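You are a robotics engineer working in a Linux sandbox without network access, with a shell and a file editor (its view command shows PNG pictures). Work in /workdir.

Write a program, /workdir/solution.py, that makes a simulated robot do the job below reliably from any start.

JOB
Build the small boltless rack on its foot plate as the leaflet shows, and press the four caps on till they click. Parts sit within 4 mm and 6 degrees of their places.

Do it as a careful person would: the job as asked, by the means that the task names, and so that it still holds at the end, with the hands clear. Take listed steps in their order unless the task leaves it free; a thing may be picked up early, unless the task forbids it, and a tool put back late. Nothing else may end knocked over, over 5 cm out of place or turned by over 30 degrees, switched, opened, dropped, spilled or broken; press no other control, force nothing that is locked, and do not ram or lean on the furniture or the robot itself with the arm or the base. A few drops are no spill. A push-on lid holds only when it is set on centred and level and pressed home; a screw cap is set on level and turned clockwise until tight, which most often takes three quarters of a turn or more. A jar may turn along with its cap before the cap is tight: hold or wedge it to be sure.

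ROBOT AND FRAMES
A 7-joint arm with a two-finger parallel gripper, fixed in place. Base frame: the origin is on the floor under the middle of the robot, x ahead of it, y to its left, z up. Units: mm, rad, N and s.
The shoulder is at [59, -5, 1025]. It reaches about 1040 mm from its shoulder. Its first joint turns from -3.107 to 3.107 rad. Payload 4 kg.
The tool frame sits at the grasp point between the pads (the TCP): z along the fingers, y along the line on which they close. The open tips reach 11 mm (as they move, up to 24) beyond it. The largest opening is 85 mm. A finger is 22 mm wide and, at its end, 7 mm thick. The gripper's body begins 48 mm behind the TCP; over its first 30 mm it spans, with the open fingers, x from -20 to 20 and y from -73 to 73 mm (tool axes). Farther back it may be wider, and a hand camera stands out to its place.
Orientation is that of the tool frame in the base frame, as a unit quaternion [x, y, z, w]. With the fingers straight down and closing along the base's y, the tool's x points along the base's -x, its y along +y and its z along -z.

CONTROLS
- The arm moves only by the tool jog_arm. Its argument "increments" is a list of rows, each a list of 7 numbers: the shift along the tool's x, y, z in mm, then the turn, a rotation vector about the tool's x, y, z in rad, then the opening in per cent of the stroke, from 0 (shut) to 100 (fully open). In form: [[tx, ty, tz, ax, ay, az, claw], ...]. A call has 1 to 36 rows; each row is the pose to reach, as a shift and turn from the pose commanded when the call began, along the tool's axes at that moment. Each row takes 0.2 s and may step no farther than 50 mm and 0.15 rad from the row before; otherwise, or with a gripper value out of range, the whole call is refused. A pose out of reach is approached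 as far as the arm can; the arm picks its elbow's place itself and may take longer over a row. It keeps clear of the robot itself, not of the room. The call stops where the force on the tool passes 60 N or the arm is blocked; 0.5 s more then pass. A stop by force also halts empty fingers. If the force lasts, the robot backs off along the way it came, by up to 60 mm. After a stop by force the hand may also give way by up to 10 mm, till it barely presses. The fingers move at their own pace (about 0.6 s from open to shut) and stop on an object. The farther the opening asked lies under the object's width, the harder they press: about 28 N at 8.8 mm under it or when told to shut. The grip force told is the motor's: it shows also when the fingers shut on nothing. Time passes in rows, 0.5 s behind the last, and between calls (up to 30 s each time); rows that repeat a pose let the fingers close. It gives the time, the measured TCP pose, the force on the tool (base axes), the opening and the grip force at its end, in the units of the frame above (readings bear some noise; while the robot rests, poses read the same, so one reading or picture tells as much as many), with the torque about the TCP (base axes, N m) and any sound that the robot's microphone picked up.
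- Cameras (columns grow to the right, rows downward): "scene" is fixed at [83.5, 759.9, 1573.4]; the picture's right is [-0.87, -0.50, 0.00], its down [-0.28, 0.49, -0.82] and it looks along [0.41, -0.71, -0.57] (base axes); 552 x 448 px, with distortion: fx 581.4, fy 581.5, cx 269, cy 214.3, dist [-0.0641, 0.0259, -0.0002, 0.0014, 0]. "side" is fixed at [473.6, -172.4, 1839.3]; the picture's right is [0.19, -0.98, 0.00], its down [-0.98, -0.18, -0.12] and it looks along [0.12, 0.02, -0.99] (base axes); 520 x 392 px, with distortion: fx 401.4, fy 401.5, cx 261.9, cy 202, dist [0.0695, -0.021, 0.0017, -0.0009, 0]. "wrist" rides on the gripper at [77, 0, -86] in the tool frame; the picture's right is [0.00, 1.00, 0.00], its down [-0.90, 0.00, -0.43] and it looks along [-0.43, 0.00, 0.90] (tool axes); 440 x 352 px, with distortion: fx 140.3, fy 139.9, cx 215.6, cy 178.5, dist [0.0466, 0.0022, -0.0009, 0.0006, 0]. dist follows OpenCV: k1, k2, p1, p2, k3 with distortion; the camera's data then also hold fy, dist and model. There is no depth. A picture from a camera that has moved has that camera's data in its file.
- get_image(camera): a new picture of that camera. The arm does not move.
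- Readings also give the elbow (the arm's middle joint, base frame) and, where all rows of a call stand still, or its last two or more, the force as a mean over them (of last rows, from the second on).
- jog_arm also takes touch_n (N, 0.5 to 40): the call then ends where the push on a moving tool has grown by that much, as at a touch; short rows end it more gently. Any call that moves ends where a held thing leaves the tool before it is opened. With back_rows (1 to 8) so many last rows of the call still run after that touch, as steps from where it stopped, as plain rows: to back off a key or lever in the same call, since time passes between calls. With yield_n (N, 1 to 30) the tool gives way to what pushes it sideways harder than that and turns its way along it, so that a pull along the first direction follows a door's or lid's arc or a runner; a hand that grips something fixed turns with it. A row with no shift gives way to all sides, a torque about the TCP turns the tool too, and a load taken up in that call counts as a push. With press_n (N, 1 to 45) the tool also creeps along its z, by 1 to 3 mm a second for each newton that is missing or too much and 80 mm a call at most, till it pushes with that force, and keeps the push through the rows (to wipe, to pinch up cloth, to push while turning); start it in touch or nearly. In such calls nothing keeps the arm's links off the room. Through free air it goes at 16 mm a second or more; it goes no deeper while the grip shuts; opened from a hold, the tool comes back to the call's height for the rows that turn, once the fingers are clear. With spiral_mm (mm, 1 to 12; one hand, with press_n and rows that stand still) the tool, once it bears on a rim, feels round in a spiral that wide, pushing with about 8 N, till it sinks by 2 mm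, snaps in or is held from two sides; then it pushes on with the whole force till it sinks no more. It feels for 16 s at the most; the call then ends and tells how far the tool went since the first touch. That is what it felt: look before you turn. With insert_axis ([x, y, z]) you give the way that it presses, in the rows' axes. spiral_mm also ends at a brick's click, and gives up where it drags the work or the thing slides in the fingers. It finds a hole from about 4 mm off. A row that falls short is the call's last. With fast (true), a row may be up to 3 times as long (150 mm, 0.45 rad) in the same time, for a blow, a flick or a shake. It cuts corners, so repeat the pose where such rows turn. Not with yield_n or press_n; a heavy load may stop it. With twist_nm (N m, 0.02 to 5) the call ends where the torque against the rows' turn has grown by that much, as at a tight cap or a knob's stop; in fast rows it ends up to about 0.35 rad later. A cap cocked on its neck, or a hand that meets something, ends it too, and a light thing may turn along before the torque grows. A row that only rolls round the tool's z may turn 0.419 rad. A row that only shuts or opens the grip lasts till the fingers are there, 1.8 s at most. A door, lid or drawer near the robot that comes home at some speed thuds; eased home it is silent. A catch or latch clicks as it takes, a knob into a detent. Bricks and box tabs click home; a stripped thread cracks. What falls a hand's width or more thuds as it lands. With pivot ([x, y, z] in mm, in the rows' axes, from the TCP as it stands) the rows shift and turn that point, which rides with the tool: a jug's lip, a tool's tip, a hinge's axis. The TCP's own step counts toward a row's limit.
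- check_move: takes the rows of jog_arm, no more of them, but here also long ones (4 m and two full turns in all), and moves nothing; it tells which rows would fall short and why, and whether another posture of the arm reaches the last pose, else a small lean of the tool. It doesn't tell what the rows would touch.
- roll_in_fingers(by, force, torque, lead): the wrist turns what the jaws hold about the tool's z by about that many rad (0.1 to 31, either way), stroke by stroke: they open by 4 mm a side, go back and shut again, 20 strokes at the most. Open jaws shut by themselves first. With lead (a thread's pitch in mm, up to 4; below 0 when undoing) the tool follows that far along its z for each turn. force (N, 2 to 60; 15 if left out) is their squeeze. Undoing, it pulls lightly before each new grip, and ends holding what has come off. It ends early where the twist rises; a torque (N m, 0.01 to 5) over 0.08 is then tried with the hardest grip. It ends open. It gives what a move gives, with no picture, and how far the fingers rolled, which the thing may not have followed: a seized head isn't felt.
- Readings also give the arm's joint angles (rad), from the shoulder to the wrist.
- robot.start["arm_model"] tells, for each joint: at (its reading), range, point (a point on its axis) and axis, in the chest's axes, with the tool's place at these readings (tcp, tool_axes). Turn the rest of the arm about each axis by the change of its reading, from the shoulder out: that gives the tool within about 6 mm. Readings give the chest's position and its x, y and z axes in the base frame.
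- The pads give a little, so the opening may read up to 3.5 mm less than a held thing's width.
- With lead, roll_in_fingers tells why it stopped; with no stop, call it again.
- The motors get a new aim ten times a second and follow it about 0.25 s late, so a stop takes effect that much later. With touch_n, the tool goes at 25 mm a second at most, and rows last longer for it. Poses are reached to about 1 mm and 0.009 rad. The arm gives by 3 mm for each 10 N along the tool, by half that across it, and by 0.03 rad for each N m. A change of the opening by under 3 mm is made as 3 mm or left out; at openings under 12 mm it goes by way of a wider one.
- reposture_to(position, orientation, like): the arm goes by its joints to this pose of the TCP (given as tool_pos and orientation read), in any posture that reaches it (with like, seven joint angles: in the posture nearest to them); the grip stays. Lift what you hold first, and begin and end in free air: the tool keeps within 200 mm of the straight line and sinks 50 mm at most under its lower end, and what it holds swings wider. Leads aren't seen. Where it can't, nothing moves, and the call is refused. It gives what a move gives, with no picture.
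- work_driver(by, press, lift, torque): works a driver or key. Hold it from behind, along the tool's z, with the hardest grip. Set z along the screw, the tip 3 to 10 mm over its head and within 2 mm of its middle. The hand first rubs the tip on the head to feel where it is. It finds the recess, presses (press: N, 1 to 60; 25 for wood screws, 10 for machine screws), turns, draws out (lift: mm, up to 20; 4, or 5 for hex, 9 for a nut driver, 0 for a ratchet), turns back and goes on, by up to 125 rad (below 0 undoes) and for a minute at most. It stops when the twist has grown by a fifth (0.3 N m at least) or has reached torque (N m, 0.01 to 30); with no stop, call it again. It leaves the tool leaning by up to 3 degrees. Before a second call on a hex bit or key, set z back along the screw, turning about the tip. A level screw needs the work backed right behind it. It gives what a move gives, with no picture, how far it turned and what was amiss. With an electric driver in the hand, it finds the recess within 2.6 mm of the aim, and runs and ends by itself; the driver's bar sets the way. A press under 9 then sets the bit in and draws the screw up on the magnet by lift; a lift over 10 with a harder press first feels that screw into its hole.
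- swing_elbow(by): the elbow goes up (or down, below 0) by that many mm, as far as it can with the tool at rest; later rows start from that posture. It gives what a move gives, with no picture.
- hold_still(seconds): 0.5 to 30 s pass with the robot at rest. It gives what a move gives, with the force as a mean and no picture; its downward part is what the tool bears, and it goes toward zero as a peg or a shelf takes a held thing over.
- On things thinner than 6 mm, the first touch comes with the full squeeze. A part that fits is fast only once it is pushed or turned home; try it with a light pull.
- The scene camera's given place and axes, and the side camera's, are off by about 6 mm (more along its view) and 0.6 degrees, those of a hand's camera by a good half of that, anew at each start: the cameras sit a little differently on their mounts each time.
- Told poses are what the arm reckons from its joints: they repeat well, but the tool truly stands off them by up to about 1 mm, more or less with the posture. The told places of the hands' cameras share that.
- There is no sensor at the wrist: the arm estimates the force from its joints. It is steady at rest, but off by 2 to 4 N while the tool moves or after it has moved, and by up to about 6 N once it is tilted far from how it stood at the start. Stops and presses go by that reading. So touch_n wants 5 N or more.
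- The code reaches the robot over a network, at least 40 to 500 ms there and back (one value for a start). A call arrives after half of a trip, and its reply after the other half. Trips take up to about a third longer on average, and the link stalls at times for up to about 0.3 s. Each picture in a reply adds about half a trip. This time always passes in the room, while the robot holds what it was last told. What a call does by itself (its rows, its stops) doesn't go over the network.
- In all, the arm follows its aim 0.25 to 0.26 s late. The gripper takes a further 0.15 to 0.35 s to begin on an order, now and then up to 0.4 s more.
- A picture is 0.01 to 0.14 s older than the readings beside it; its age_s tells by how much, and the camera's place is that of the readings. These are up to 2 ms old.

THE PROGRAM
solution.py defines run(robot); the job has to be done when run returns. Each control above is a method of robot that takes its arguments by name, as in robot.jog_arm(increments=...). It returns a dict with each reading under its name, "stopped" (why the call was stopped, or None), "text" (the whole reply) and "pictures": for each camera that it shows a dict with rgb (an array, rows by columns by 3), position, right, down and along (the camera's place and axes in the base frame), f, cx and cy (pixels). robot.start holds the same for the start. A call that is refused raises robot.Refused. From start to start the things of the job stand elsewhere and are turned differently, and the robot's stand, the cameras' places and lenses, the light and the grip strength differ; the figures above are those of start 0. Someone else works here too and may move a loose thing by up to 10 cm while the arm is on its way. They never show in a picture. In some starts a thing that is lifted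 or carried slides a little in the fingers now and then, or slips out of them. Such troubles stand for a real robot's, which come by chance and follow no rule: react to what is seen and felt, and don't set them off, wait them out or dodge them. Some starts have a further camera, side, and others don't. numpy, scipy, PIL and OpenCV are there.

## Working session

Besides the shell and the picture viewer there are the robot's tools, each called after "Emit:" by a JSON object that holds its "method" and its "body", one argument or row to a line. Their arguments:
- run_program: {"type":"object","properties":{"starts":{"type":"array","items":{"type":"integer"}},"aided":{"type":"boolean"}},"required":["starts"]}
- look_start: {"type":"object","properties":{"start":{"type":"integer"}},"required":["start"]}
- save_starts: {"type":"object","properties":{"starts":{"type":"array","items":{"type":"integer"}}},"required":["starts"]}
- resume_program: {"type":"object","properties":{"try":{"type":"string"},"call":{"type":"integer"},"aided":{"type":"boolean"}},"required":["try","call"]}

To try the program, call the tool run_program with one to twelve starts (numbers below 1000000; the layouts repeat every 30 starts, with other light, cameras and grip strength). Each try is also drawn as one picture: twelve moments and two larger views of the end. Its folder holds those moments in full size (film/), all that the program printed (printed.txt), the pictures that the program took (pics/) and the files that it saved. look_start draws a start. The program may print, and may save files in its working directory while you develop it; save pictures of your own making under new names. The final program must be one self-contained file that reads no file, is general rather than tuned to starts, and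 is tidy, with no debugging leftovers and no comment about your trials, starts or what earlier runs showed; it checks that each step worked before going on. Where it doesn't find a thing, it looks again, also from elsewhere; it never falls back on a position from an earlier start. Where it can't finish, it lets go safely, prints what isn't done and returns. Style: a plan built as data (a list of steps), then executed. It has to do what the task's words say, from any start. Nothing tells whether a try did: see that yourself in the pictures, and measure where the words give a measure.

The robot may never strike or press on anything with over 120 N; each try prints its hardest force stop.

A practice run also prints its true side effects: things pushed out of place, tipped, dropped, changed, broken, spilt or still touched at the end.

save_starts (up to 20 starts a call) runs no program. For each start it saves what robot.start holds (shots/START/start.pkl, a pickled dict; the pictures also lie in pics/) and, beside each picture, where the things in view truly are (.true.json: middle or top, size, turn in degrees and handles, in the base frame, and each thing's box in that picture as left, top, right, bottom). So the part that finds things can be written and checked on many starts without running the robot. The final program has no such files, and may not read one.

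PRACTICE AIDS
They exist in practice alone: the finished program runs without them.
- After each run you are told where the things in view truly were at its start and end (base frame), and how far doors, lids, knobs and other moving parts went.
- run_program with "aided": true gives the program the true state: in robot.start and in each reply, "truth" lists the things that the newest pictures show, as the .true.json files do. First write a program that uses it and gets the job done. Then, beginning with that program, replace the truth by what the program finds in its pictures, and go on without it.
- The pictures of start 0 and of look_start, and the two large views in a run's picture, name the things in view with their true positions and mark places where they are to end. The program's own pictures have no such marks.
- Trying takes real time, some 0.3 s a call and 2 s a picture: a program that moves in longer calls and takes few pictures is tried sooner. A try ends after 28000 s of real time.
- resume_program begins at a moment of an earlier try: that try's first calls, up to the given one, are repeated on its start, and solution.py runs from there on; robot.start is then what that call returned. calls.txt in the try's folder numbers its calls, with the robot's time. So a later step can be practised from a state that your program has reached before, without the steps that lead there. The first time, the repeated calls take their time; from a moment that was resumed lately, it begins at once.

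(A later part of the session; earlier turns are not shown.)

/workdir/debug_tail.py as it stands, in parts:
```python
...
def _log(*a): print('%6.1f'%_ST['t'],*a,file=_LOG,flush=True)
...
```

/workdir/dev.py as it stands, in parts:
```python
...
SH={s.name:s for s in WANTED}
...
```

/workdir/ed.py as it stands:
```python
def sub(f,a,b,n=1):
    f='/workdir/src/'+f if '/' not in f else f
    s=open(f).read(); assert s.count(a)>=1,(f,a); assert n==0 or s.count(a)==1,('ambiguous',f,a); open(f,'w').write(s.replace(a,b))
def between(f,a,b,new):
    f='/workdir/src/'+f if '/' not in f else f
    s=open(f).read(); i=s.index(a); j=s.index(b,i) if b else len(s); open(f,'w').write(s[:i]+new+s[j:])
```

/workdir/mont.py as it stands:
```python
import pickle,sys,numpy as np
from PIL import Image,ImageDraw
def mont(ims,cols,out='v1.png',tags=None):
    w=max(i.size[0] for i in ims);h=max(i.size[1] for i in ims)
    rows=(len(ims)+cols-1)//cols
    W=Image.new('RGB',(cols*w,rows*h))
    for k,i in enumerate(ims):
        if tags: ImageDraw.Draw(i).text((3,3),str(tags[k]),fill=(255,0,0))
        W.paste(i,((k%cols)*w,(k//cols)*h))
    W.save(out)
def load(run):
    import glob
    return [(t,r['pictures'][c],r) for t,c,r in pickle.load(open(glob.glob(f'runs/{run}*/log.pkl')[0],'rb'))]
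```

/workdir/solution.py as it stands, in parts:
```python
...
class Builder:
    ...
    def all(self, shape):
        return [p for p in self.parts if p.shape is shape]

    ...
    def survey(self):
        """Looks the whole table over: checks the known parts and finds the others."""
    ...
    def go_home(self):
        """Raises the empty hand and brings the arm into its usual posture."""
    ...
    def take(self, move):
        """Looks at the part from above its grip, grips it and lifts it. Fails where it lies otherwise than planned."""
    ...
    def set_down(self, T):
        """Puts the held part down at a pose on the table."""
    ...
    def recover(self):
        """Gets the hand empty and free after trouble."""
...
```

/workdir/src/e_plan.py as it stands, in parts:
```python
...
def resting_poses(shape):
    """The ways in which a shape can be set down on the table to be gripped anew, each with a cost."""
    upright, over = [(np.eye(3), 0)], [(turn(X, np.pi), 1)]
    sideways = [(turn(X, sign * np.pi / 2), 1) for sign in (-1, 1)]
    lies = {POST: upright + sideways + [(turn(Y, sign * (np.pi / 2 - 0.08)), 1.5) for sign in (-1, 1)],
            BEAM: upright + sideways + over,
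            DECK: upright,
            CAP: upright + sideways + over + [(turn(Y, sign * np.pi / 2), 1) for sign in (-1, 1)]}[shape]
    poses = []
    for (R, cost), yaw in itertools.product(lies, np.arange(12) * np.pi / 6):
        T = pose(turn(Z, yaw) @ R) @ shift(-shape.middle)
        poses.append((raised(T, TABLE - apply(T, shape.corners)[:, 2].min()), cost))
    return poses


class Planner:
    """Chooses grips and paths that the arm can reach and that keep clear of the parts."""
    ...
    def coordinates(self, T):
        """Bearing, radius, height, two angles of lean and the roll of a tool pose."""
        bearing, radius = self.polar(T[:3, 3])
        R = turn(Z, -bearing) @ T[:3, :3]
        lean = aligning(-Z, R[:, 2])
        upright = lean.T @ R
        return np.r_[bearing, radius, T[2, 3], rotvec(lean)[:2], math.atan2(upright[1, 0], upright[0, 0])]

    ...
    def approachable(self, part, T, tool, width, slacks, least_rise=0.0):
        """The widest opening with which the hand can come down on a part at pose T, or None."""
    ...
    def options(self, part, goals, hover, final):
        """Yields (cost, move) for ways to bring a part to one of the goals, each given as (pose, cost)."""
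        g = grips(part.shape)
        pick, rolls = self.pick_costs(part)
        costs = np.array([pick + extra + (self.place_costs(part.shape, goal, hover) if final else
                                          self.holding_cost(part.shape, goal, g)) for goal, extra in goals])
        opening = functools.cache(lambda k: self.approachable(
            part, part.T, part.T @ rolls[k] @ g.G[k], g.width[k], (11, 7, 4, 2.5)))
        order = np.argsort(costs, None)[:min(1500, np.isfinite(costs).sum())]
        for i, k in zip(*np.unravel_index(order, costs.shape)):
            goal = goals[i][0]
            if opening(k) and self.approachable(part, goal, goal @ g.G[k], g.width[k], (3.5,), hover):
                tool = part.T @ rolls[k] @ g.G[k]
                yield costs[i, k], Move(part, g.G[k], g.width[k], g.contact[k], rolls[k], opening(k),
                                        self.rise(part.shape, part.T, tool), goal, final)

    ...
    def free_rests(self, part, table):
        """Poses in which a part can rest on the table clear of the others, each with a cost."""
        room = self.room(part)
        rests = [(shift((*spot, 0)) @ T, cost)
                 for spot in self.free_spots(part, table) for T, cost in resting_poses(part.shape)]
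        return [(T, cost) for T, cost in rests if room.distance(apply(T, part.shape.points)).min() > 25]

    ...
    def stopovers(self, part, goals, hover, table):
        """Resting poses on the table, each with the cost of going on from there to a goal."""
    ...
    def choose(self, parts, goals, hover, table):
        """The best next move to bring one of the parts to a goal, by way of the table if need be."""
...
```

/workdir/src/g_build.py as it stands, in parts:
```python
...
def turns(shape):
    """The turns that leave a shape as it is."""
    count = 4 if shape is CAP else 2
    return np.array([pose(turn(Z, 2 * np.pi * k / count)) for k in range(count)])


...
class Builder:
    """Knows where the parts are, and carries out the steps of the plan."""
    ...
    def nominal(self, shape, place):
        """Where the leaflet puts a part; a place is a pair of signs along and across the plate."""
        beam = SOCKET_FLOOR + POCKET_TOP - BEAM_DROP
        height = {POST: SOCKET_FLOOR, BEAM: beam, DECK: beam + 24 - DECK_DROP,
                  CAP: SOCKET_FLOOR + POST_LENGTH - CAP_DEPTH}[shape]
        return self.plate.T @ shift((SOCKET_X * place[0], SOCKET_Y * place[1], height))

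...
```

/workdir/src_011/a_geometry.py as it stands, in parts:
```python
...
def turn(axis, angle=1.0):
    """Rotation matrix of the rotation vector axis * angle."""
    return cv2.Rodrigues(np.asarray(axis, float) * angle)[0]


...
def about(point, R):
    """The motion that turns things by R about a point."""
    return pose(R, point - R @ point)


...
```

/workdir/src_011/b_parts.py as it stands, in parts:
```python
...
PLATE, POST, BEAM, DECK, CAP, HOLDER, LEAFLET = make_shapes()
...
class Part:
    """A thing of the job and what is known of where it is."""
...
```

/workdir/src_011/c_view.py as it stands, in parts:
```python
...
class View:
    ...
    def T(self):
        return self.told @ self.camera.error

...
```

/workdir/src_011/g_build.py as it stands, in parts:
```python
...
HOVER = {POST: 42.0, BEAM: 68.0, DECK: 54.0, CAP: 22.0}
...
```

View /workdir/v1.png

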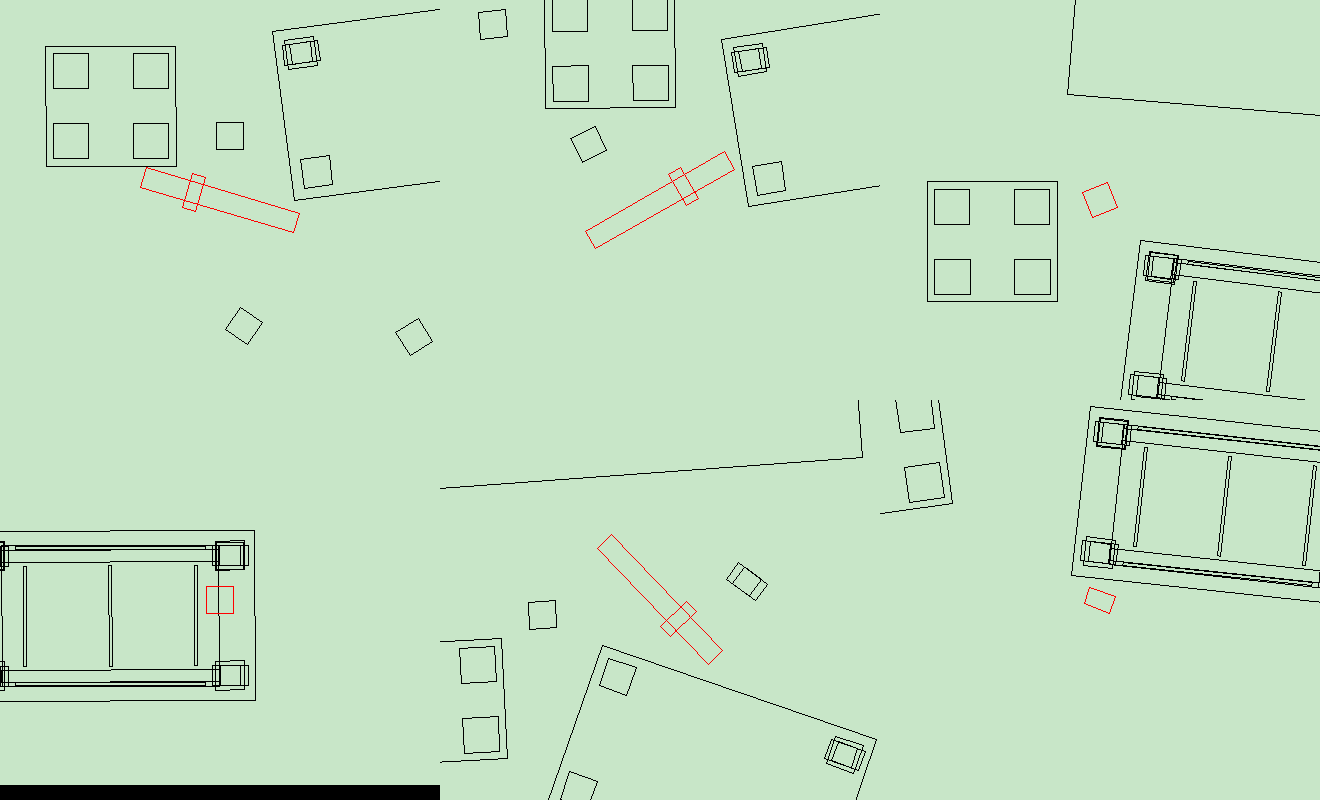

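```bash
cd /workdir; cat > e1.py <<'E'
from ed import *
sub('e_plan.py','''        order = np.argsort(costs, None)[:min(1500, np.isfinite(costs).sum())]
        for i, k in zip(*np.unravel_index(order, costs.shape)):
            goal = goals[i][0]
            if opening(k) and self.approachable(''','''        order = np.unravel_index(np.argsort(costs, None)[:np.isfinite(costs).sum()], costs.shape)
        for i, k in itertools.islice(((i, k) for i, k in zip(*order) if opening(k)), 1000):
            goal = goals[i][0]
            if self.approachable(''')
E
python e1.py; cat > t1.py <<'E'
exec(open('/workdir/dev.py').read())
F=[f for k in (1,2) for f in pickle.load(open(f'/tmp/fails{k}.pkl','rb'))]; ims=[]
def goals_for(b,shape,place):
    seat=b.nominal(shape,place); tips=0.08*np.arange(-5,6) if shape is BEAM else (0,)
    return [(seat@S@about(5*Z,turn(X,tip)),2*(tip!=0)+12*abs(tip)) for S in turns(shape) for tip in tips]
for k,title,place,P,i,table in F:
    parts=[Part(SH[a],T) for a,T in P]; p=parts[i]; pl=Planner(np.array([60,0,1024.8]),parts)
    b=Builder.__new__(Builder); b.parts=parts; b.held=None
    if p.shape is BEAM or (p.shape is CAP and np.linalg.norm((p.centre-parts[0].centre)[:2])<100): continue
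    hops=[];t=time.time()
    for _ in range(5):
        m=pl.choose([p],goals_for(b,p.shape,place),HOVER[p.shape],table)
        if m is None: hops.append('NONE'); break
        p.T=m.goal; hops.append('F' if m.final else 's')
        if m.final: break
    print(k,title,hops,'%.0f'%(time.time()-t))
    if m is None:
        st=pl.stopovers(p,goals_for(b,p.shape,place),HOVER[p.shape],table); o=list(itertools.islice(pl.options(p,st,20,False),12)); print('  stops',len(st),'opts',len(o))
        for c,m in o[:3]: print('   ',c,m.contact,(p.T@m.G)[:3,2],(m.goal@m.G)[:3,2],pl.planner if 0 else '',pl.coordinates(p.T@m.G),pl.coordinates(m.goal@m.G))
E
python t1.py
```

```text
010_start9 stand post 4 ['s', 'F'] 3
011_start13 stand post 4 ['s', 's', 'F'] 3
010_start0 set cap 4 on ['s', 's', 'F'] 1
011_start5 set cap 3 on ['NONE'] 1
  stops 360 opts 0
012_start12 stand post 2 ['s', 's', 'F'] 2
011_start22 set cap 4 on ['s', 'F'] 1
```

```bash
cd /workdir; cat > e1.py <<'E'
from ed import *
sub('e_plan.py','BEAM: upright + sideways + over,','BEAM: upright + sideways + over + on_end,')
sub('e_plan.py','over + [(turn(Y, sign * np.pi / 2), 1) for sign in (-1, 1)]}','over + on_end}')
sub('e_plan.py','''    sideways = [(turn(X, sign * np.pi / 2), 1) for sign in (-1, 1)]
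''','''    sideways, on_end = ([(turn(axis, sign * np.pi / 2), 1) for sign in (-1, 1)] for axis in (X, Y))
''')
E
python e1.py; cat > scramble.py <<'E'


# ---- practice only: overturn some parts first, then forget them
def _scramble(robot):
    b=Builder(robot); b.survey()
    def bring(p,up):
        for hop in range(4):
            if p.T[2,:3]@up>.99: return
            goals=[(T,0) for T,c in b.planner.free_rests(p,b.camera.table) if T[2,:3]@up>.99]
            m=b.planner.choose([p],goals,25,b.camera.table)
            if m is None: _log('SCRAMBLE none'); return
            if b.take(m): b.set_down(m.goal)
    for p,up in ((b.all(BEAM)[0],Y),(b.all(BEAM)[1],-Z),(b.all(CAP)[0],-Z),(b.all(CAP)[1],X),(b.all(CAP)[2],-Y)):
        try: bring(p,up)
        except Trouble: b.recover(); b.survey()
    b.go_home(); _log('SCRAMBLED')
    robot.start=dict(robot.start,**{k:v for k,v in robot.hold_still(seconds=.5).items() if k in('tool_pos','orientation','width','joint angles','text')})
_run2=_run
def _run(robot):
    _scramble(robot); _run2(robot)
E
cat > build.sh <<'E'
#!/bin/bash
cd /workdir
if [ "$1" = final ]; then cat src/*.py > solution.py; else cat src/*.py debug_tail.py $1 > solution.py; fi
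python -c "import solution" && echo built
E
./build.sh scramble.py; export OMP_NUM_THREADS=1 OPENBLAS_NUM_THREADS=1; (timeout 560 python tdrop.py 1 40 > /tmp/d1.txt 2>&1) & timeout 560 python tdrop.py 2 40 > /tmp/d2.txt 2>&1; wait; cat /tmp/d[12].txt | awk '{print $(NF-1)}' | sort | uniq -c; grep -h -E "NONE|sss" /tmp/d[12].txt; cat /tmp/d[12].txt | awk '{print $NF}' | sort -n | tail -3
```

```text
built
     29 F
     12 NONE
     36 sF
      3 ssF
011_start17 hook in beam 2 [ 637. -146.  758.] up [ 0. -1.  0.] NONE 3s
011_start22 set cap 1 on [ 725. -150.  752.] up [0. 0. 1.] NONE 1s
010_start3 set cap 1 on [ 618. -179.  766.] up [1. 0. 0.] NONE 1s
012_start12 set cap 1 on [ 499. -139.  766.] up [ 0. -1.  0.] NONE 1s
011_start17 set cap 1 on [ 702. -195.  766.] up [-1.  0.  0.] NONE 1s
012_start17 set cap 1 on [564. -76. 752.] up [0. 0. 1.] NONE 1s
010_start11 set cap 2 on [690. -75. 766.] up [ 0. -1.  0.] NONE 1s
010_start0 set cap 1 on [ 632. -131.  766.] up [1. 0. 0.] NONE 1s
010_start0 set cap 3 on [ 685. -230.  766.] up [-1.  0.  0.] NONE 1s
012_start24 set cap 1 on [ 473. -149.  766.] up [ 0. -1.  0.] NONE 1s
011_start22 set cap 1 on [ 752. -285.  766.] up [0. 1. 0.] NONE 1s
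011_start5 set cap 3 on [ 400. -180.  766.] up [1. 0. 0.] NONE 1s
3s
3s
4s
```

Emit:
{"method": "run_program", "body": {
  "starts": [7,10,15],
  "aided": true
}}

```text
start 7: the program ran to its end; ended at 2912 s after 1048 calls; force stops 0; side effects: none; picture: runs/013_start7/film.png
truly, at the start (base frame, mm): rack foot plate middle [578.0, -253.0, 761.0], turned -91.0 degrees; rack post middle [777.0, 100.0, 820.0], turned -39.0 degrees; rack post middle [587.0, -3.0, 820.0], turned 132.0 degrees; rack post middle [577.0, 115.0, 820.0], turned -23.0 degrees; rack post middle [758.0, -24.0, 820.0], turned 75.0 degrees; rack beam middle [400.0, -416.0, 752.0], turned -92.0 degrees; rack beam middle [500.0, -526.0, 752.0], turned -94.0 degrees; rack deck middle [655.0, -585.0, 758.0], turned -118.0 degrees; post cap middle [536.0, -31.0, 748.0], turned 102.0 degrees; post cap middle [740.0, -143.0, 748.0], turned -132.0 degrees; post cap middle [640.0, 140.0, 748.0], turned 11.0 degrees; post cap middle [573.0, 36.0, 748.0], turned 35.0 degrees; post holder middle [685.0, -14.0, 760.0], turned -92.0 degrees
truly, at the end (base frame, mm): rack foot plate middle [578.0, -253.0, 761.0], turned -91.0 degrees; rack post middle [520.0, -133.0, 832.0], turned 89.0 degrees; rack post middle [640.0, -135.0, 832.0], turned 89.0 degrees; rack post middle [516.0, -372.0, 832.0], turned -91.0 degrees; rack post middle [636.0, -374.0, 832.0], turned 89.0 degrees; rack beam middle [638.0, -255.0, 863.0], turned 89.0 degrees; rack beam middle [519.0, -253.0, 863.0], turned -91.0 degrees; rack deck middle [578.0, -254.0, 885.0], turned -91.0 degrees; post cap middle [662.0, 200.0, 753.0], turned 0.0 degrees; post cap middle [516.0, -372.0, 908.0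], turned -91.0 degrees; post cap middle [636.0, -374.0, 908.0], turned -91.0 degrees; post cap middle [640.0, -136.0, 908.0], turned -1.0 degrees; post holder middle [685.0, -14.0, 760.0], turned -92.0 degrees
set cap 4 on: the cap would not go in
set cap 4 on: the cap would not go in
set cap 4 on: the cap would not go in
set cap 4 on: the cap would not go in
stand post 1: no post can be reached
stand post 1: no post can be reached
stand post 1: no post can be reached
stand post 1: no post can be reached
stand post 1: no post can be reached
Not done: stand post 1, set cap 4 on, press cap 4 home

start 10: the program ran to its end; ended at 2663 s after 1052 calls; force stops 0; side effects: none; picture: runs/013_start10/film.png
truly, at the start (base frame, mm): rack foot plate middle [646.0, -146.0, 761.0], turned -92.0 degrees; rack post middle [808.0, 118.0, 820.0], turned -100.0 degrees; rack post middle [545.0, 311.0, 820.0], turned 77.0 degrees; rack post middle [561.0, 85.0, 820.0], turned 97.0 degrees; rack post middle [778.0, -73.0, 820.0], turned -86.0 degrees; rack beam middle [580.0, -497.0, 752.0], turned -87.0 degrees; rack beam middle [498.0, -346.0, 752.0], turned 90.0 degrees; rack deck middle [725.0, -567.0, 758.0], turned 70.0 degrees; post cap middle [505.0, -16.0, 748.0], turned -125.0 degrees; post cap middle [512.0, -70.0, 748.0], turned -160.0 degrees; post cap middle [500.0, 161.0, 748.0], turned -166.0 degrees; post cap middle [606.0, 64.0, 748.0], turned 91.0 degrees; post holder middle [723.0, 130.0, 760.0], turned -90.0 degrees
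truly, at the end (base frame, mm): rack foot plate middle [650.0, -226.0, 761.0], turned -92.0 degrees; rack post middle [594.0, -105.0, 832.0], turned 88.0 degrees; rack post middle [586.0, -344.0, 832.0], turned 88.0 degrees; rack post middle [714.0, -108.0, 832.0], turned 88.0 degrees; rack post middle [707.0, -348.0, 832.0], turned -92.0 degrees; rack beam middle [590.0, -225.0, 863.0], turned -92.0 degrees; rack beam middle [710.0, -229.0, 863.0], turned -92.0 degrees; rack deck middle [650.0, -226.0, 885.0], turned 88.0 degrees; post cap middle [714.0, -109.0, 908.0], turned -92.0 degrees; post cap middle [587.0, -344.0, 909.0], turned 88.0 degrees; post cap middle [600.0, -103.0, 921.0], turned -92.0 degrees; post cap middle [707.0, -348.0, 908.0], turned 88.0 degrees; post holder middle [723.0, 130.0, 760.0], turned -90.0 degrees; rack leaflet middle [960.0, -93.0, 873.0], turned -89.0 degrees
set cap 4 on: the cap would not go in
set cap 4 on: the cap would not go in
set cap 4 on: the cap would not go in
set cap 4 on: the cap would not go in
set cap 4 on: the cap would not go in
Not done: set cap 4 on, press cap 4 home

start 15: the program ran to its end; ended at 3030 s after 1057 calls; force stops 0; side effects: rk cap1 on the floor; picture: runs/013_start15/film.png
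truly, at the start (base frame, mm): rack foot plate middle [655.0, -141.0, 761.0], turned -98.0 degrees; rack post middle [609.0, 68.0, 820.0], turned 117.0 degrees; rack post middle [805.0, -133.0, 820.0], turned -82.0 degrees; rack post middle [666.0, 220.0, 820.0], turned -37.0 degrees; rack post middle [509.0, -80.0, 820.0], turned 98.0 degrees; rack beam middle [474.0, -325.0, 752.0], turned -88.0 degrees; rack beam middle [524.0, -446.0, 752.0], turned -91.0 degrees; rack deck middle [706.0, -454.0, 758.0], turned -129.0 degrees; post cap middle [552.0, 60.0, 748.0], turned 36.0 degrees; post cap middle [547.0, 140.0, 748.0], turned -55.0 degrees; post cap middle [821.0, -19.0, 748.0], turned -111.0 degrees; post cap middle [572.0, 192.0, 748.0], turned 11.0 degrees; post holder middle [723.0, 130.0, 760.0], turned -90.0 degrees
truly, at the end (base frame, mm): 
stand post 1: the part fell out of the fingers
stand post 3: the part fell out of the fingers
hook in beam 1: the fingers did not close on the beam
hook in beam 1: the fingers did not close on the beam
hook in beam 1: the beam would not go in
hook in beam 1: the beam would not go in
hook in beam 1: the beam would not go in
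Not done: hook in beam 1, hook in beam 2, lay the deck on, set cap 1 on, press cap 1 home, set cap 2 on, press cap 2 home, set cap 3 on, press cap 3 home, set cap 4 on, press cap 4 home
```

```bash
cd /workdir; wc -l src/*.py; ls runs | tail -12; cat scramble.py | head -80; cat lg.sh
```

```text
  124 src/a_geometry.py
  145 src/b_parts.py
  281 src/c_view.py
  251 src/d_find.py
  350 src/e_plan.py
   95 src/f_arm.py
  495 src/g_build.py
 1741 total
011_start5
012_start12
012_start17
012_start18
012_start22
012_start24
012_start26
012_start27
012_start28
013_start10
013_start15
013_start7


# ---- practice only: overturn some parts first, then forget them
def _scramble(robot):
    b=Builder(robot); b.survey()
    def bring(p,up):
        for hop in range(4):
            if p.T[2,:3]@up>.99: return
            goals=[(T,0) for T,c in b.planner.free_rests(p,b.camera.table) if T[2,:3]@up>.99]
            m=b.planner.choose([p],goals,25,b.camera.table)
            if m is None: _log('SCRAMBLE none'); return
            if b.take(m): b.set_down(m.goal)
    for p,up in ((b.all(BEAM)[0],Y),(b.all(BEAM)[1],-Z),(b.all(CAP)[0],-Z),(b.all(CAP)[1],X),(b.all(CAP)[2],-Y)):
        try: bring(p,up)
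        except Trouble: b.recover(); b.survey()
    b.go_home(); _log('SCRAMBLED')
    robot.start=dict(robot.start,**{k:v for k,v in robot.hold_still(seconds=.5).items() if k in('tool_pos','orientation','width','joint angles','text')})
_run2=_run
def _run(robot):
    _scramble(robot); _run2(robot)
#!/bin/bash
# lg.sh run start : log without jogs and pictures
grep -v "^ *[0-9.]* *\.[0-9]* jog" /workdir/runs/$1_start$2/log.txt | grep -v PIC | cut -c1-${3:-200}
```

```bash
cd /workdir; cat src/g_build.py
```

```text
# ---------------------------------------------------------------- the job

BEAM_DROP, DECK_DROP = 14.4, 8.0
# How far above its seat a part is lined up, and from what height on down it is in.
HOVER = {POST: 42.0, BEAM: 68.0, DECK: 54.0, CAP: 22.0}
ENTERED = {POST: 17.0, BEAM: 9.0, DECK: 5.5, CAP: 8.0}
SLIDE = {POST: 34, BEAM: 18, DECK: 18, CAP: 14}  # how far a part can slide down in the fingers and still be held
CORNERS, SIDES = list(itertools.product((-1, 1), repeat=2)), [(0, -1), (0, 1)]
PLACES = {POST: CORNERS, BEAM: SIDES, DECK: [(0, 0)], CAP: CORNERS}
HOME = (0, 500, 1060, 0, -0.2, 0)
# Where the hand stands to look the table over, in the planner's coordinates with the bearing in degrees.
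SURVEY = [(bearing, 450, 1030, 0, 0, roll)
          for bearing, roll in ((52, -0.3), (30, 0.5), (8, -0.5), (-14, 0.5), (-36, -0.5), (-54, 0.3))] + \
         [(bearing, 660, 1010, 0, -0.4, roll)
          for bearing, roll in ((-44, -0.2), (-26, 0.4), (-8, -0.4), (10, 0.4), (28, -0.4), (46, 0.2))] + \
         [(bearing, 365, 1005, 0, 0, 2.3) for bearing in (32, 2, -28)]
OUTSKIRTS = [(bearing, 350, 995, 0, 0, -2.4) for bearing in (-42, -14, 14, 42)] + \
            [(bearing, 800, 1070, 0, -0.6, 0) for bearing in (36, 20, 4, -12, -28, -44)]
SURVEY_SKEWS = [(0, 0, 0, 0, 0, 0), (7, -10, -15, 0, 0, 0.3), (-7, 20, -5, 0, -0.1, -0.3)]
SEARCH = [radius * np.array([math.cos(a), math.sin(a), 0])
          for radius, count in ((0, 2), (1.4, 6), (2.8, 10)) for a in np.arange(count) * 2 * np.pi / count]

Step = namedtuple('Step', 'title action shape place')


def turns(shape):
    """The turns that leave a shape as it is."""
    count = 4 if shape is CAP else 2
    return np.array([pose(turn(Z, 2 * np.pi * k / count)) for k in range(count)])


def misplacement(part, T):
    """How far the farthest corner of a part is from where it would be at pose T."""
    corners = part.shape.corners
    return np.linalg.norm(each(T @ turns(part.shape), corners) - apply(part.T, corners), axis=2).max(1).min()


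class Builder:
    """Knows where the parts are, and carries out the steps of the plan."""

    def __init__(self, robot):
        self.arm = Arm(robot)
        self.parts, self.camera, self.surveys = [], None, 0
        self.planner = Planner(self.arm.shoulder, self.parts)
        self.held = self.in_hand = self.grasp = None
        self.site, self.pressed = np.eye(4), set()

    # ---- where things are and belong

    def all(self, shape):
        return [p for p in self.parts if p.shape is shape]

    @property
    def plate(self):
        if not self.all(PLATE):
            raise Trouble('the foot plate was not found')
        return self.all(PLATE)[0]

    def nominal(self, shape, place):
        """Where the leaflet puts a part; a place is a pair of signs along and across the plate."""
        beam = SOCKET_FLOOR + POCKET_TOP - BEAM_DROP
        height = {POST: SOCKET_FLOOR, BEAM: beam, DECK: beam + 24 - DECK_DROP,
                  CAP: SOCKET_FLOOR + POST_LENGTH - CAP_DEPTH}[shape]
        return self.plate.T @ shift((SOCKET_X * place[0], SOCKET_Y * place[1], height))

    def at(self, shape, place):
        """The part that sits at a place of the rack, if any."""
        T = self.nominal(shape, place)
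        return next((p for p in self.all(shape) if p is not self.held and misplacement(p, T) < 6.5), None)

    def fitted(self):
        places = [(shape, place) for shape in PLACES for place in PLACES[shape]] if self.all(PLATE) else []
        return list(filter(None, itertools.starmap(self.at, places)))

    def bearers(self, shape, place):
        """The parts that take a part at this place."""
        if shape is POST:
            return [self.plate]
        wanted = {CAP: [(POST, place)], BEAM: [(POST, (i, place[1])) for i in (-1, 1)],
                  DECK: [(BEAM, side) for side in SIDES] + [(POST, corner) for corner in CORNERS]}
        parts = [self.at(*bearer) for bearer in wanted[shape]]
        if None in parts:
            raise Trouble(f'what should bear the {shape.name} is not in place')
        return parts

    def seat(self, shape, place, bearers):
        """Where a part goes, given how its bearers stand."""
        T = self.nominal(shape, place)
        if shape is CAP:
            top = apply(bearers[0].T, POST_LENGTH * Z)
            return pose(turn(Z, math.atan2(bearers[0].T[1, 0], bearers[0].T[0, 0])), np.r_[top[:2], T[2, 3]])
        if shape is BEAM:
            ends = [min(apply(post.T, [(s * 13, 0, POCKET_TOP) for s in (-1, 1)]),
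                        key=lambda p: np.linalg.norm(p - T[:3, 3])) for post in bearers]
            along = unit((ends[1] - ends[0]) * (1, 1, 0))
            return pose(aligning(T[:3, 0], along) @ T[:3, :3], np.r_[np.mean(ends, 0)[:2], T[2, 3]])
        if shape is DECK:
            beams, posts = [inv(T) @ p.T for p in bearers[:2]], [inv(T) @ p.T for p in bearers[2:]]
            yaw = np.mean([math.atan(B[1, 0] / B[0, 0]) for B in beams])
            return T @ pose(turn(Z, yaw), (np.mean([P[0, 3] for P in posts]), np.mean([B[1, 3] for B in beams]), 0))
        return T

    # ---- looking

    def look(self):
        return View(self.camera, *self.arm.picture())

    def look_round(self, part):
        """Pictures of a part from two sides."""
        height = 150 if part.shape in (BEAM, DECK) else 70
        views = []
        for T in sorted(self.planner.viewpoints(part.centre, height, self.arm.opening),
                        key=lambda T: gap(T, self.arm.tool)):
            self.travel(T)
            views.append(self.look())
        return views

    def others(self, part):
        return [p for p in self.parts if p is not part]

    def tour(self, stations):
        """Pictures from those of the stations that are free, each time from slightly other places."""
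        stations = np.add(stations, SURVEY_SKEWS[self.surveys % len(SURVEY_SKEWS)])
        stations = self.planner.poses(np.c_[np.radians(stations[:, 0]), stations[:, 1:]])
        free = np.isfinite(self.planner.strain(stations)) & (self.planner.clearance(stations, 85, self.planner.room()) > 15)
        shots = []
        for T in stations[free]:
            if self.route(T):
                self.travel(T)
                shots.append(self.arm.picture())
        if self.camera is None:
            self.calibrate(shots)
        return [View(self.camera, *shot) for shot in shots]

    def calibrate(self, shots):
        """Finds the table, and how the camera sits on its mount."""
        self.camera = Camera([picture for picture, _, _ in shots])
        views = [View(self.camera, *shot) for shot in shots]
        self.camera.table = table_top(views)
        large = []
        for shape in (PLATE, LEAFLET, DECK):
            large += filter(None, [find_flat(shape, views, large)])
        fit({p: RESTING for p in large if p.shape is not LEAFLET}, views, large, (3, 3, 2, 1.5, 1, 1, 0.7), True)

    def survey(self):
        """Looks the whole table over: checks the known parts and finds the others."""
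        self.go_home()
        self.arm.grip(85)
        first, views = not self.parts, self.tour(SURVEY)
        self.review(views)
        self.search(views, 0.52)
        if missing(self.parts):
            views += self.tour(OUTSKIRTS)
            self.search(views, 0.42)
        if first:
            lying = [p for p in self.parts if p.shape is not LEAFLET]
            fit({p: RESTING for p in lying}, views, self.parts, (1.5, 1, 0.7), True)
        self.surveys += 1

    def review(self, views):
        """Forgets the parts that are no longer where they were."""
        fitted = self.fitted()
        for part in list(self.parts):
            trial = Part(part.shape, part.T)
            fit({trial: RESTING}, views, self.others(part), (2, 1.5, 1, 0.7))
            seen = agreement(trial, views, self.others(part))
            if seen.judged > 30 and (seen.outline < (0.3 if part in fitted else 0.45) or seen.colour < 0.3):
                self.parts.remove(part)
            elif seen.judged > 30 and part not in fitted:
                part.T = trial.T

    def search(self, views, least):
        """Finds missing parts in the views, and looks closely at those that do not simply stand on the table."""
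        known = list(self.parts)
        near = np.linalg.norm(FLOOR_PLAN - self.arm.shoulder[:2], axis=2) < 980
        find_missing(self.parts, views, ndimage.binary_dilation(self.camera.table, iterations=3) & near, least)
        for plate in self.all(PLATE):  # its corners keep their names, however often it is found anew
            plate.T = self.site = min(plate.T @ turns(PLATE), key=lambda T: gap(T, self.site)[1])
        if self.all(PLATE) and self.at(DECK, (0, 0)):  # it hides the beams, and could not lie there without them
            self.parts[:] = [p for p in self.parts if p.shape is not BEAM] + \
                [Part(BEAM, self.nominal(BEAM, side)) for side in SIDES]
        for part in [p for p in self.parts if p.shape in PLACES and p not in known + self.fitted()]:
            if not stands_on_table(part):
                close, others = self.look_round(part), self.others(part)
                part.T = best_fit(part.shape, [part.T], FREE, close + views, others)[0].T
                settle(part, close + views, others)
                if quality(part, close + views, others) < 0.4:
                    self.parts.remove(part)

    def watch(self, view):
        """Raises trouble if the table shows where a near part should be."""
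        for part in self.parts:
            if part is not self.held and np.linalg.norm(part.centre - view.eye) < 400:
                seen = agreement(part, [view], self.parts)
                if seen.judged > 20 and seen.bare > 0.5 and seen.outline < 0.4:
                    raise Trouble(f'the {part.shape.name} is not where it was')

    def confirm(self, part, view):
        """Corrects a resting part's pose from a near view."""
        trial = Part(part.shape, part.T)
        fit({trial: RESTING}, [view], self.others(part), (4, 3, 2, 1.5, 1, 0.7))
        seen = agreement(trial, [view], self.others(part))
        if seen.outline < 0.35 or seen.bare > 0.3:
            raise Trouble(f'the {part.shape.name} is not where it was')
        part.T = trial.T

    def see_held(self, view):
        """Finds how the part sits in the fingers, where it may have slid down and turned."""
        part, others = self.held, self.others(self.held)
        before, closing = view.tool @ self.in_hand, view.tool[:3, 1]
        pivot, across = apply(before, self.grasp.contact), unit(np.cross(closing, Z))
        frame = pose(np.c_[across, closing, np.cross(across, closing)])
        swing = 0.003 if part.shape is CAP else 0.04  # a cap is too small to show its tilt

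        def trial(drop, angle, move, twist, reaches):
            guess = Part(part.shape, shift(-drop * Z) @ about(pivot, turn(closing, angle)) @ before)
            fit({guess: stiffness(frame, move, twist, pivot - guess.centre)}, [view], others, reaches)
            seen = agreement(guess, [view], others)
            score = (seen.outline * seen.judged + 6) / (seen.judged + 20) - seen.bare - gap(guess.T, before)[1] / 2
            return score, seen.outline, guess.T

        score, _, part.T = trial(0, 0, (0.5, 0.3, 0.1), (0.005, 0.008, 0.005), (2, 1.5, 1, 0.7))
        slides = itertools.product(range(0, SLIDE[part.shape], 4), (0,) if part.shape is CAP else 0.06 * np.arange(-3, 4))
        better, outline, slid = max((trial(drop, angle, (0.7, 0.3, 3), (0.003, swing, 0.003), (3, 2, 1.5, 1, 0.7))
                                     for drop, angle in slides), key=lambda result: result[0])
        if better > score + 0.1 and outline > 0.5:
            part.T = slid
        self.in_hand = inv(view.tool) @ part.T

    def see_rack(self, views, parts):
        """Corrects the poses of the plate and of the given parts on it from near views."""
        plate, rack, before = self.plate, self.fitted(), self.plate.T
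        fit({plate: stiffness(np.eye(4), (2, 2, 0.5), (0.002, 0.002, 0.01))}, views, self.parts, (2, 1.5, 1, 0.7))
        for part in rack:
            part.T = plate.T @ inv(before) @ part.T
        tie = stiffness(np.eye(4), (0.8, 0.8, 0.1), (0.002, 0.002, 0.03))
        fit({p: tie for p in parts if p is not plate}, views, self.parts, (1.5, 1, 0.7))
        seen = agreement(plate, views, self.parts)
        if seen.judged > 80 and seen.outline < 0.25:
            raise Trouble('the foot plate is not where it was')

    def inspect(self, part, place):
        """Checks from two sides that a part which was let go sits at its place."""
        shape, bearers = part.shape, self.bearers(part.shape, place)
        part.T = self.seat(shape, place, bearers)
        views = self.look_round(part)
        self.see_rack(views, [part] + bearers)
        tilts = [(0, 0, 0)] + [sign * 0.06 * axis for sign in (-1, 1) for axis in (X, Y)]
        guesses = [part.T] + [raised(part.T @ pose(turn(tilt)), 6) for tilt in tilts]
        free, score = best_fit(shape, guesses, stiffness(np.eye(4), 3, 0.03), views, self.others(part))
        if score > quality(part, views, self.others(part)) + 0.1 and misplacement(free, part.T) > 5.5:
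            part.T = free.T
        if score < 0.35 or self.at(shape, place) is not part:
            raise Trouble(f'the {shape.name} does not sit at its place')

    # ---- moving

    def route(self, T):
        load = apply(self.in_hand, self.held.shape.points) if self.held else None
        return self.planner.route(self.arm.tool, T, self.arm.opening, self.planner.room(self.held), load)

    def travel(self, T):
        """Takes the hand, and what it holds, along a free path to a pose."""
        corners = self.route(T)
        if corners is None:
            raise Trouble('there is no free path')
        path = []
        for p, q in zip(corners, corners[1:]):
            size = max(np.linalg.norm((q - p)[:3] * (max(p[1], q[1]), 1, 1)) / 42,
                       (abs(q[0] - p[0]) + np.linalg.norm(q[3:5] - p[3:5]) + abs(q[5] - p[5])) / 0.13)
            shares = np.linspace(0, 1, math.ceil(1.7 * size) + 3)[1:]
            path += [p + (q - p) * s for s in shares - 0.7 * np.sin(2 * np.pi * shares) / (2 * np.pi)]
        self.arm.follow(self.planner.poses(path))
        if self.held and not self.gripping():
            raise Trouble(f'the {self.held.shape.name} fell out of the fingers')

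    def rise_clear(self, height):
        """Raises the hand by up to a height, as far as the arm reaches."""
        column = np.array([raised(self.arm.tool, h) for h in spaced(0, height, 10)])
        reachable = np.cumprod(self.planner.posture(column)[1] < 730).sum()
        if reachable > 1:
            self.arm.move(column[reachable - 1], 10)

    def go_home(self):
        """Raises the empty hand and brings the arm into its usual posture."""
        if self.arm.tool[2, 3] < 1000:
            high = self.planner.poses((self.planner.polar(self.arm.tool[:3, 3])[0], *HOME[1:]))[0]
            if self.route(high) is None:
                self.rise_clear(1000 - self.arm.tool[2, 3])
            self.travel(high)
        here = self.planner.coordinates(self.arm.tool)
        if abs(self.arm.joints[2]) > 1 or self.arm.joints[1] < 0 or abs(self.arm.joints[6]) > 1.8:
            home = self.planner.poses((np.clip(here[0], -0.8, 0.8), *HOME[1:]))
            if not self.arm.reposture(home[0], self.planner.posture(home)[0][0]):
                here[5] += 2 * np.pi * np.sign(self.arm.joints[6]) * (here[5] * self.arm.joints[6] < -2)
                self.arm.follow(self.planner.poses(np.linspace(here, (here[0], *HOME[1:]), 34)[1:]))
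                self.arm.reposture(home[0], self.planner.posture(home)[0][0])

    def gripping(self):
        width = self.grasp.width
        return max(1.2, width - 3.5) < self.arm.opening < width + 2.5

    def take(self, move):
        """Looks at the part from above its grip, grips it and lifts it. Fails where it lies otherwise than planned."""
        part, arm, planned = move.part, self.arm, move.part.T
        arm.grip(move.opening)
        self.travel(raised(part.T @ move.roll @ move.G, move.rise))
        view = self.look()
        self.watch(view)
        self.confirm(part, view)
        tool = part.T @ move.roll @ move.G
        if misplacement(part, planned) > 2 and not self.planner.approachable(
                part, part.T, tool, move.width, ((move.opening - move.width) / 2,)):
            return False
        arm.reach(raised(tool, move.rise))
        if arm.feel(tool, 10, 5):
            arm.move(raised(tool, move.rise))
            raise Trouble(f'the hand met something on its way down to the {part.shape.name}')
        arm.grip(0)
        self.grasp = move
        if not self.gripping():
            arm.grip(move.opening)
            arm.move(raised(tool, move.rise))
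            raise Trouble(f'the fingers did not close on the {part.shape.name}')
        in_hand = inv(arm.tool) @ part.T
        contact = apply(in_hand, move.contact)
        squared = about(contact, aligning(in_hand[:3, :3] @ move.G[:3, 1], Y))
        self.held, self.in_hand = part, shift(-contact[1] * Y) @ squared @ in_hand
        arm.move(raised(arm.tool, 30), 8)
        return True

    def let_go(self):
        """Opens the fingers and withdraws the hand upward."""
        part, arm = self.held, self.arm
        part.T, self.held = arm.tool @ self.in_hand, None
        arm.grip(max(13, self.grasp.width + 7))
        self.rise_clear(self.planner.rise(part.shape, part.T, arm.tool))

    def set_down(self, T):
        """Puts the held part down at a pose on the table."""
        part = self.held
        self.travel(raised(T @ inv(self.in_hand), 25))
        view = self.look()
        self.see_held(view)
        self.watch(view)
        self.arm.reach(raised(T @ inv(self.in_hand), 20))
        self.arm.feel(raised(T @ inv(self.in_hand), -4), 6, 1.5)
        self.let_go()
        part.T = T

    def insert(self, goal, place):
        """Lines the held part up over its seat by sight, and lowers it in by feel."""
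        arm, shape = self.arm, self.held.shape
        bearers = self.bearers(shape, place)
        variant = inv(self.seat(shape, place, bearers)) @ goal

        def target(height, offset=(0, 0, 0)):
            return raised(self.seat(shape, place, bearers) @ shift(offset) @ variant @ inv(self.in_hand), height)

        def line_up(height):
            for _ in range(3):
                view = self.look()
                self.see_held(view)
                self.see_rack([view], bearers)
                distance, angle = gap(arm.tool, target(height))
                if distance < 2.5 and angle < 0.02:
                    return
                arm.reach(target(height))

        def entered(offset):
            arm.feel(target(-4, offset))
            height = arm.tool[2, 3] - target(0)[2, 3]
            if not 3 < height < ENTERED[shape]:
                return height <= 3
            arm.feel(target(-4, offset), 12)
            self.see_held(self.look())
            return gap(arm.tool, target(0))[1] < (0.035 if shape in (BEAM, DECK) else 0.15)

        height = HOVER[shape]
        self.travel(target(height))
        arm.clicked = False
        for count, offset in enumerate(SEARCH):
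            if count in (0, 1, 4, 8, 13):
                line_up(height)
            arm.reach(target(height, offset))
            if entered(offset):
                return self.let_go()
            height = max(arm.tool[2, 3] - target(0)[2, 3], ENTERED[shape]) + 8
            arm.move(raised(arm.tool, 8), 6)
        raise Trouble(f'the {shape.name} would not go in')

    def recover(self):
        """Gets the hand empty and free after trouble."""
        part = self.held
        if part and not self.gripping():
            self.parts.remove(part)
            self.held = None
        self.rise_clear(60 if self.arm.tool[2, 3] < 1000 else 0)
        if self.held:
            part.T = self.arm.tool @ self.in_hand
            for T in itertools.islice(self.planner.refuges(part, self.in_hand, self.grasp.width, self.camera.table), 8):
                if self.route(raised(T @ inv(self.in_hand), 25)):
                    return self.set_down(T)
            self.arm.feel(raised(self.arm.tool, TABLE - self.arm.tool[2, 3]), 6)
            self.let_go()

    # ---- the steps

    def put(self, shape, place):
        """Brings a loose part to its place on the rack, by way of the table if it must be gripped anew."""
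        for _ in range(6):
            if self.at(shape, place):
                return
            if abs(self.arm.joints[2]) > 1.3:
                self.go_home()
            seat = self.seat(shape, place, self.bearers(shape, place))
            tips = 0.08 * np.arange(-5, 6) if shape is BEAM else (0,)  # a tipped beam can be set farther out
            goals = [(seat @ S @ about(5 * Z, turn(X, tip)), 2 * (tip != 0) + 12 * abs(tip))
                     for S in turns(shape) for tip in tips]
            fitted = self.fitted()
            loose = [p for p in self.all(shape) if p not in fitted]
            move = self.planner.choose(loose, goals, HOVER[shape], self.camera.table)
            if move is None:
                raise Trouble(f'no {shape.name} can be reached' if loose else f'no loose {shape.name} was found')
            if not self.take(move):
                continue
            if not move.final:
                self.set_down(move.goal)
                continue
            self.insert(move.goal, place)
            if shape is CAP:
                (self.pressed.add if self.arm.clicked else self.pressed.discard)(place)
            return self.inspect(move.part, place)
        raise Trouble(f'the {shape.name} could not be brought to its place')

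    def press(self, shape, place):
        """Presses a cap home with the tips of the shut fingers, till it is heard to click."""
        self.put(shape, place)
        if place in self.pressed:
            return
        arm, tool = self.arm, self.planner.pressing_pose(self.at(shape, place))
        if tool is None:
            raise Trouble('the cap cannot be reached')
        arm.grip(0)
        self.travel(raised(tool, 12))
        arm.clicked = False
        for force in (34, 40, 45):
            arm.reach(raised(tool, 12))
            arm.feel(raised(tool, -10), 8)
            arm.bear_down(force)
            arm.move(raised(tool, 12), 6)
            if arm.clicked:
                self.pressed.add(place)
                return self.rise_clear(30)
        raise Trouble('the cap did not click')

    def done(self, step):
        return bool(self.all(PLATE) and self.at(step.shape, step.place)) and \
            (step.action == 'put' or step.place in self.pressed)

    def make_plan(self):
        """The steps in the leaflet's order; places far from the robot come first."""
        def far_first(shape):
            return sorted(PLACES[shape], key=lambda place: -self.planner.polar(self.nominal(shape, place)[:3, 3])[1])

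        plan = [Step(f'stand post {n}', 'put', POST, place) for n, place in enumerate(far_first(POST), 1)]
        plan += [Step(f'hook in beam {n}', 'put', BEAM, place) for n, place in enumerate(far_first(BEAM), 1)]
        plan += [Step('lay the deck on', 'put', DECK, (0, 0))]
        for n, place in enumerate(far_first(CAP), 1):
            plan += [Step(f'set cap {n} on', 'put', CAP, place), Step(f'press cap {n} home', 'press', CAP, place)]
        return plan


def run(robot):
    """Works through the plan. After trouble, and at the end, the table is surveyed and what is missing is done."""
    builder, plan, setbacks = Builder(robot), [], Counter()
    while max(setbacks.values(), default=0) < 5:
        title = 'look the table over'
        try:
            builder.recover()
            builder.survey()
            plan = plan or builder.make_plan()
            if all(map(builder.done, plan)):
                print('The rack is built and its four caps have clicked home.')
                return
            for step in plan:
                title = step.title
                getattr(builder, step.action)(step.shape, step.place)
            setbacks['last look'] += 1
        except Trouble as trouble:
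            print(f'{title}: {trouble}')
            setbacks[title] += 1
    with contextlib.suppress(Trouble):
        builder.recover()
    print('Not done:', ', '.join(step.title for step in plan if not builder.done(step)) or 'the whole rack')
```

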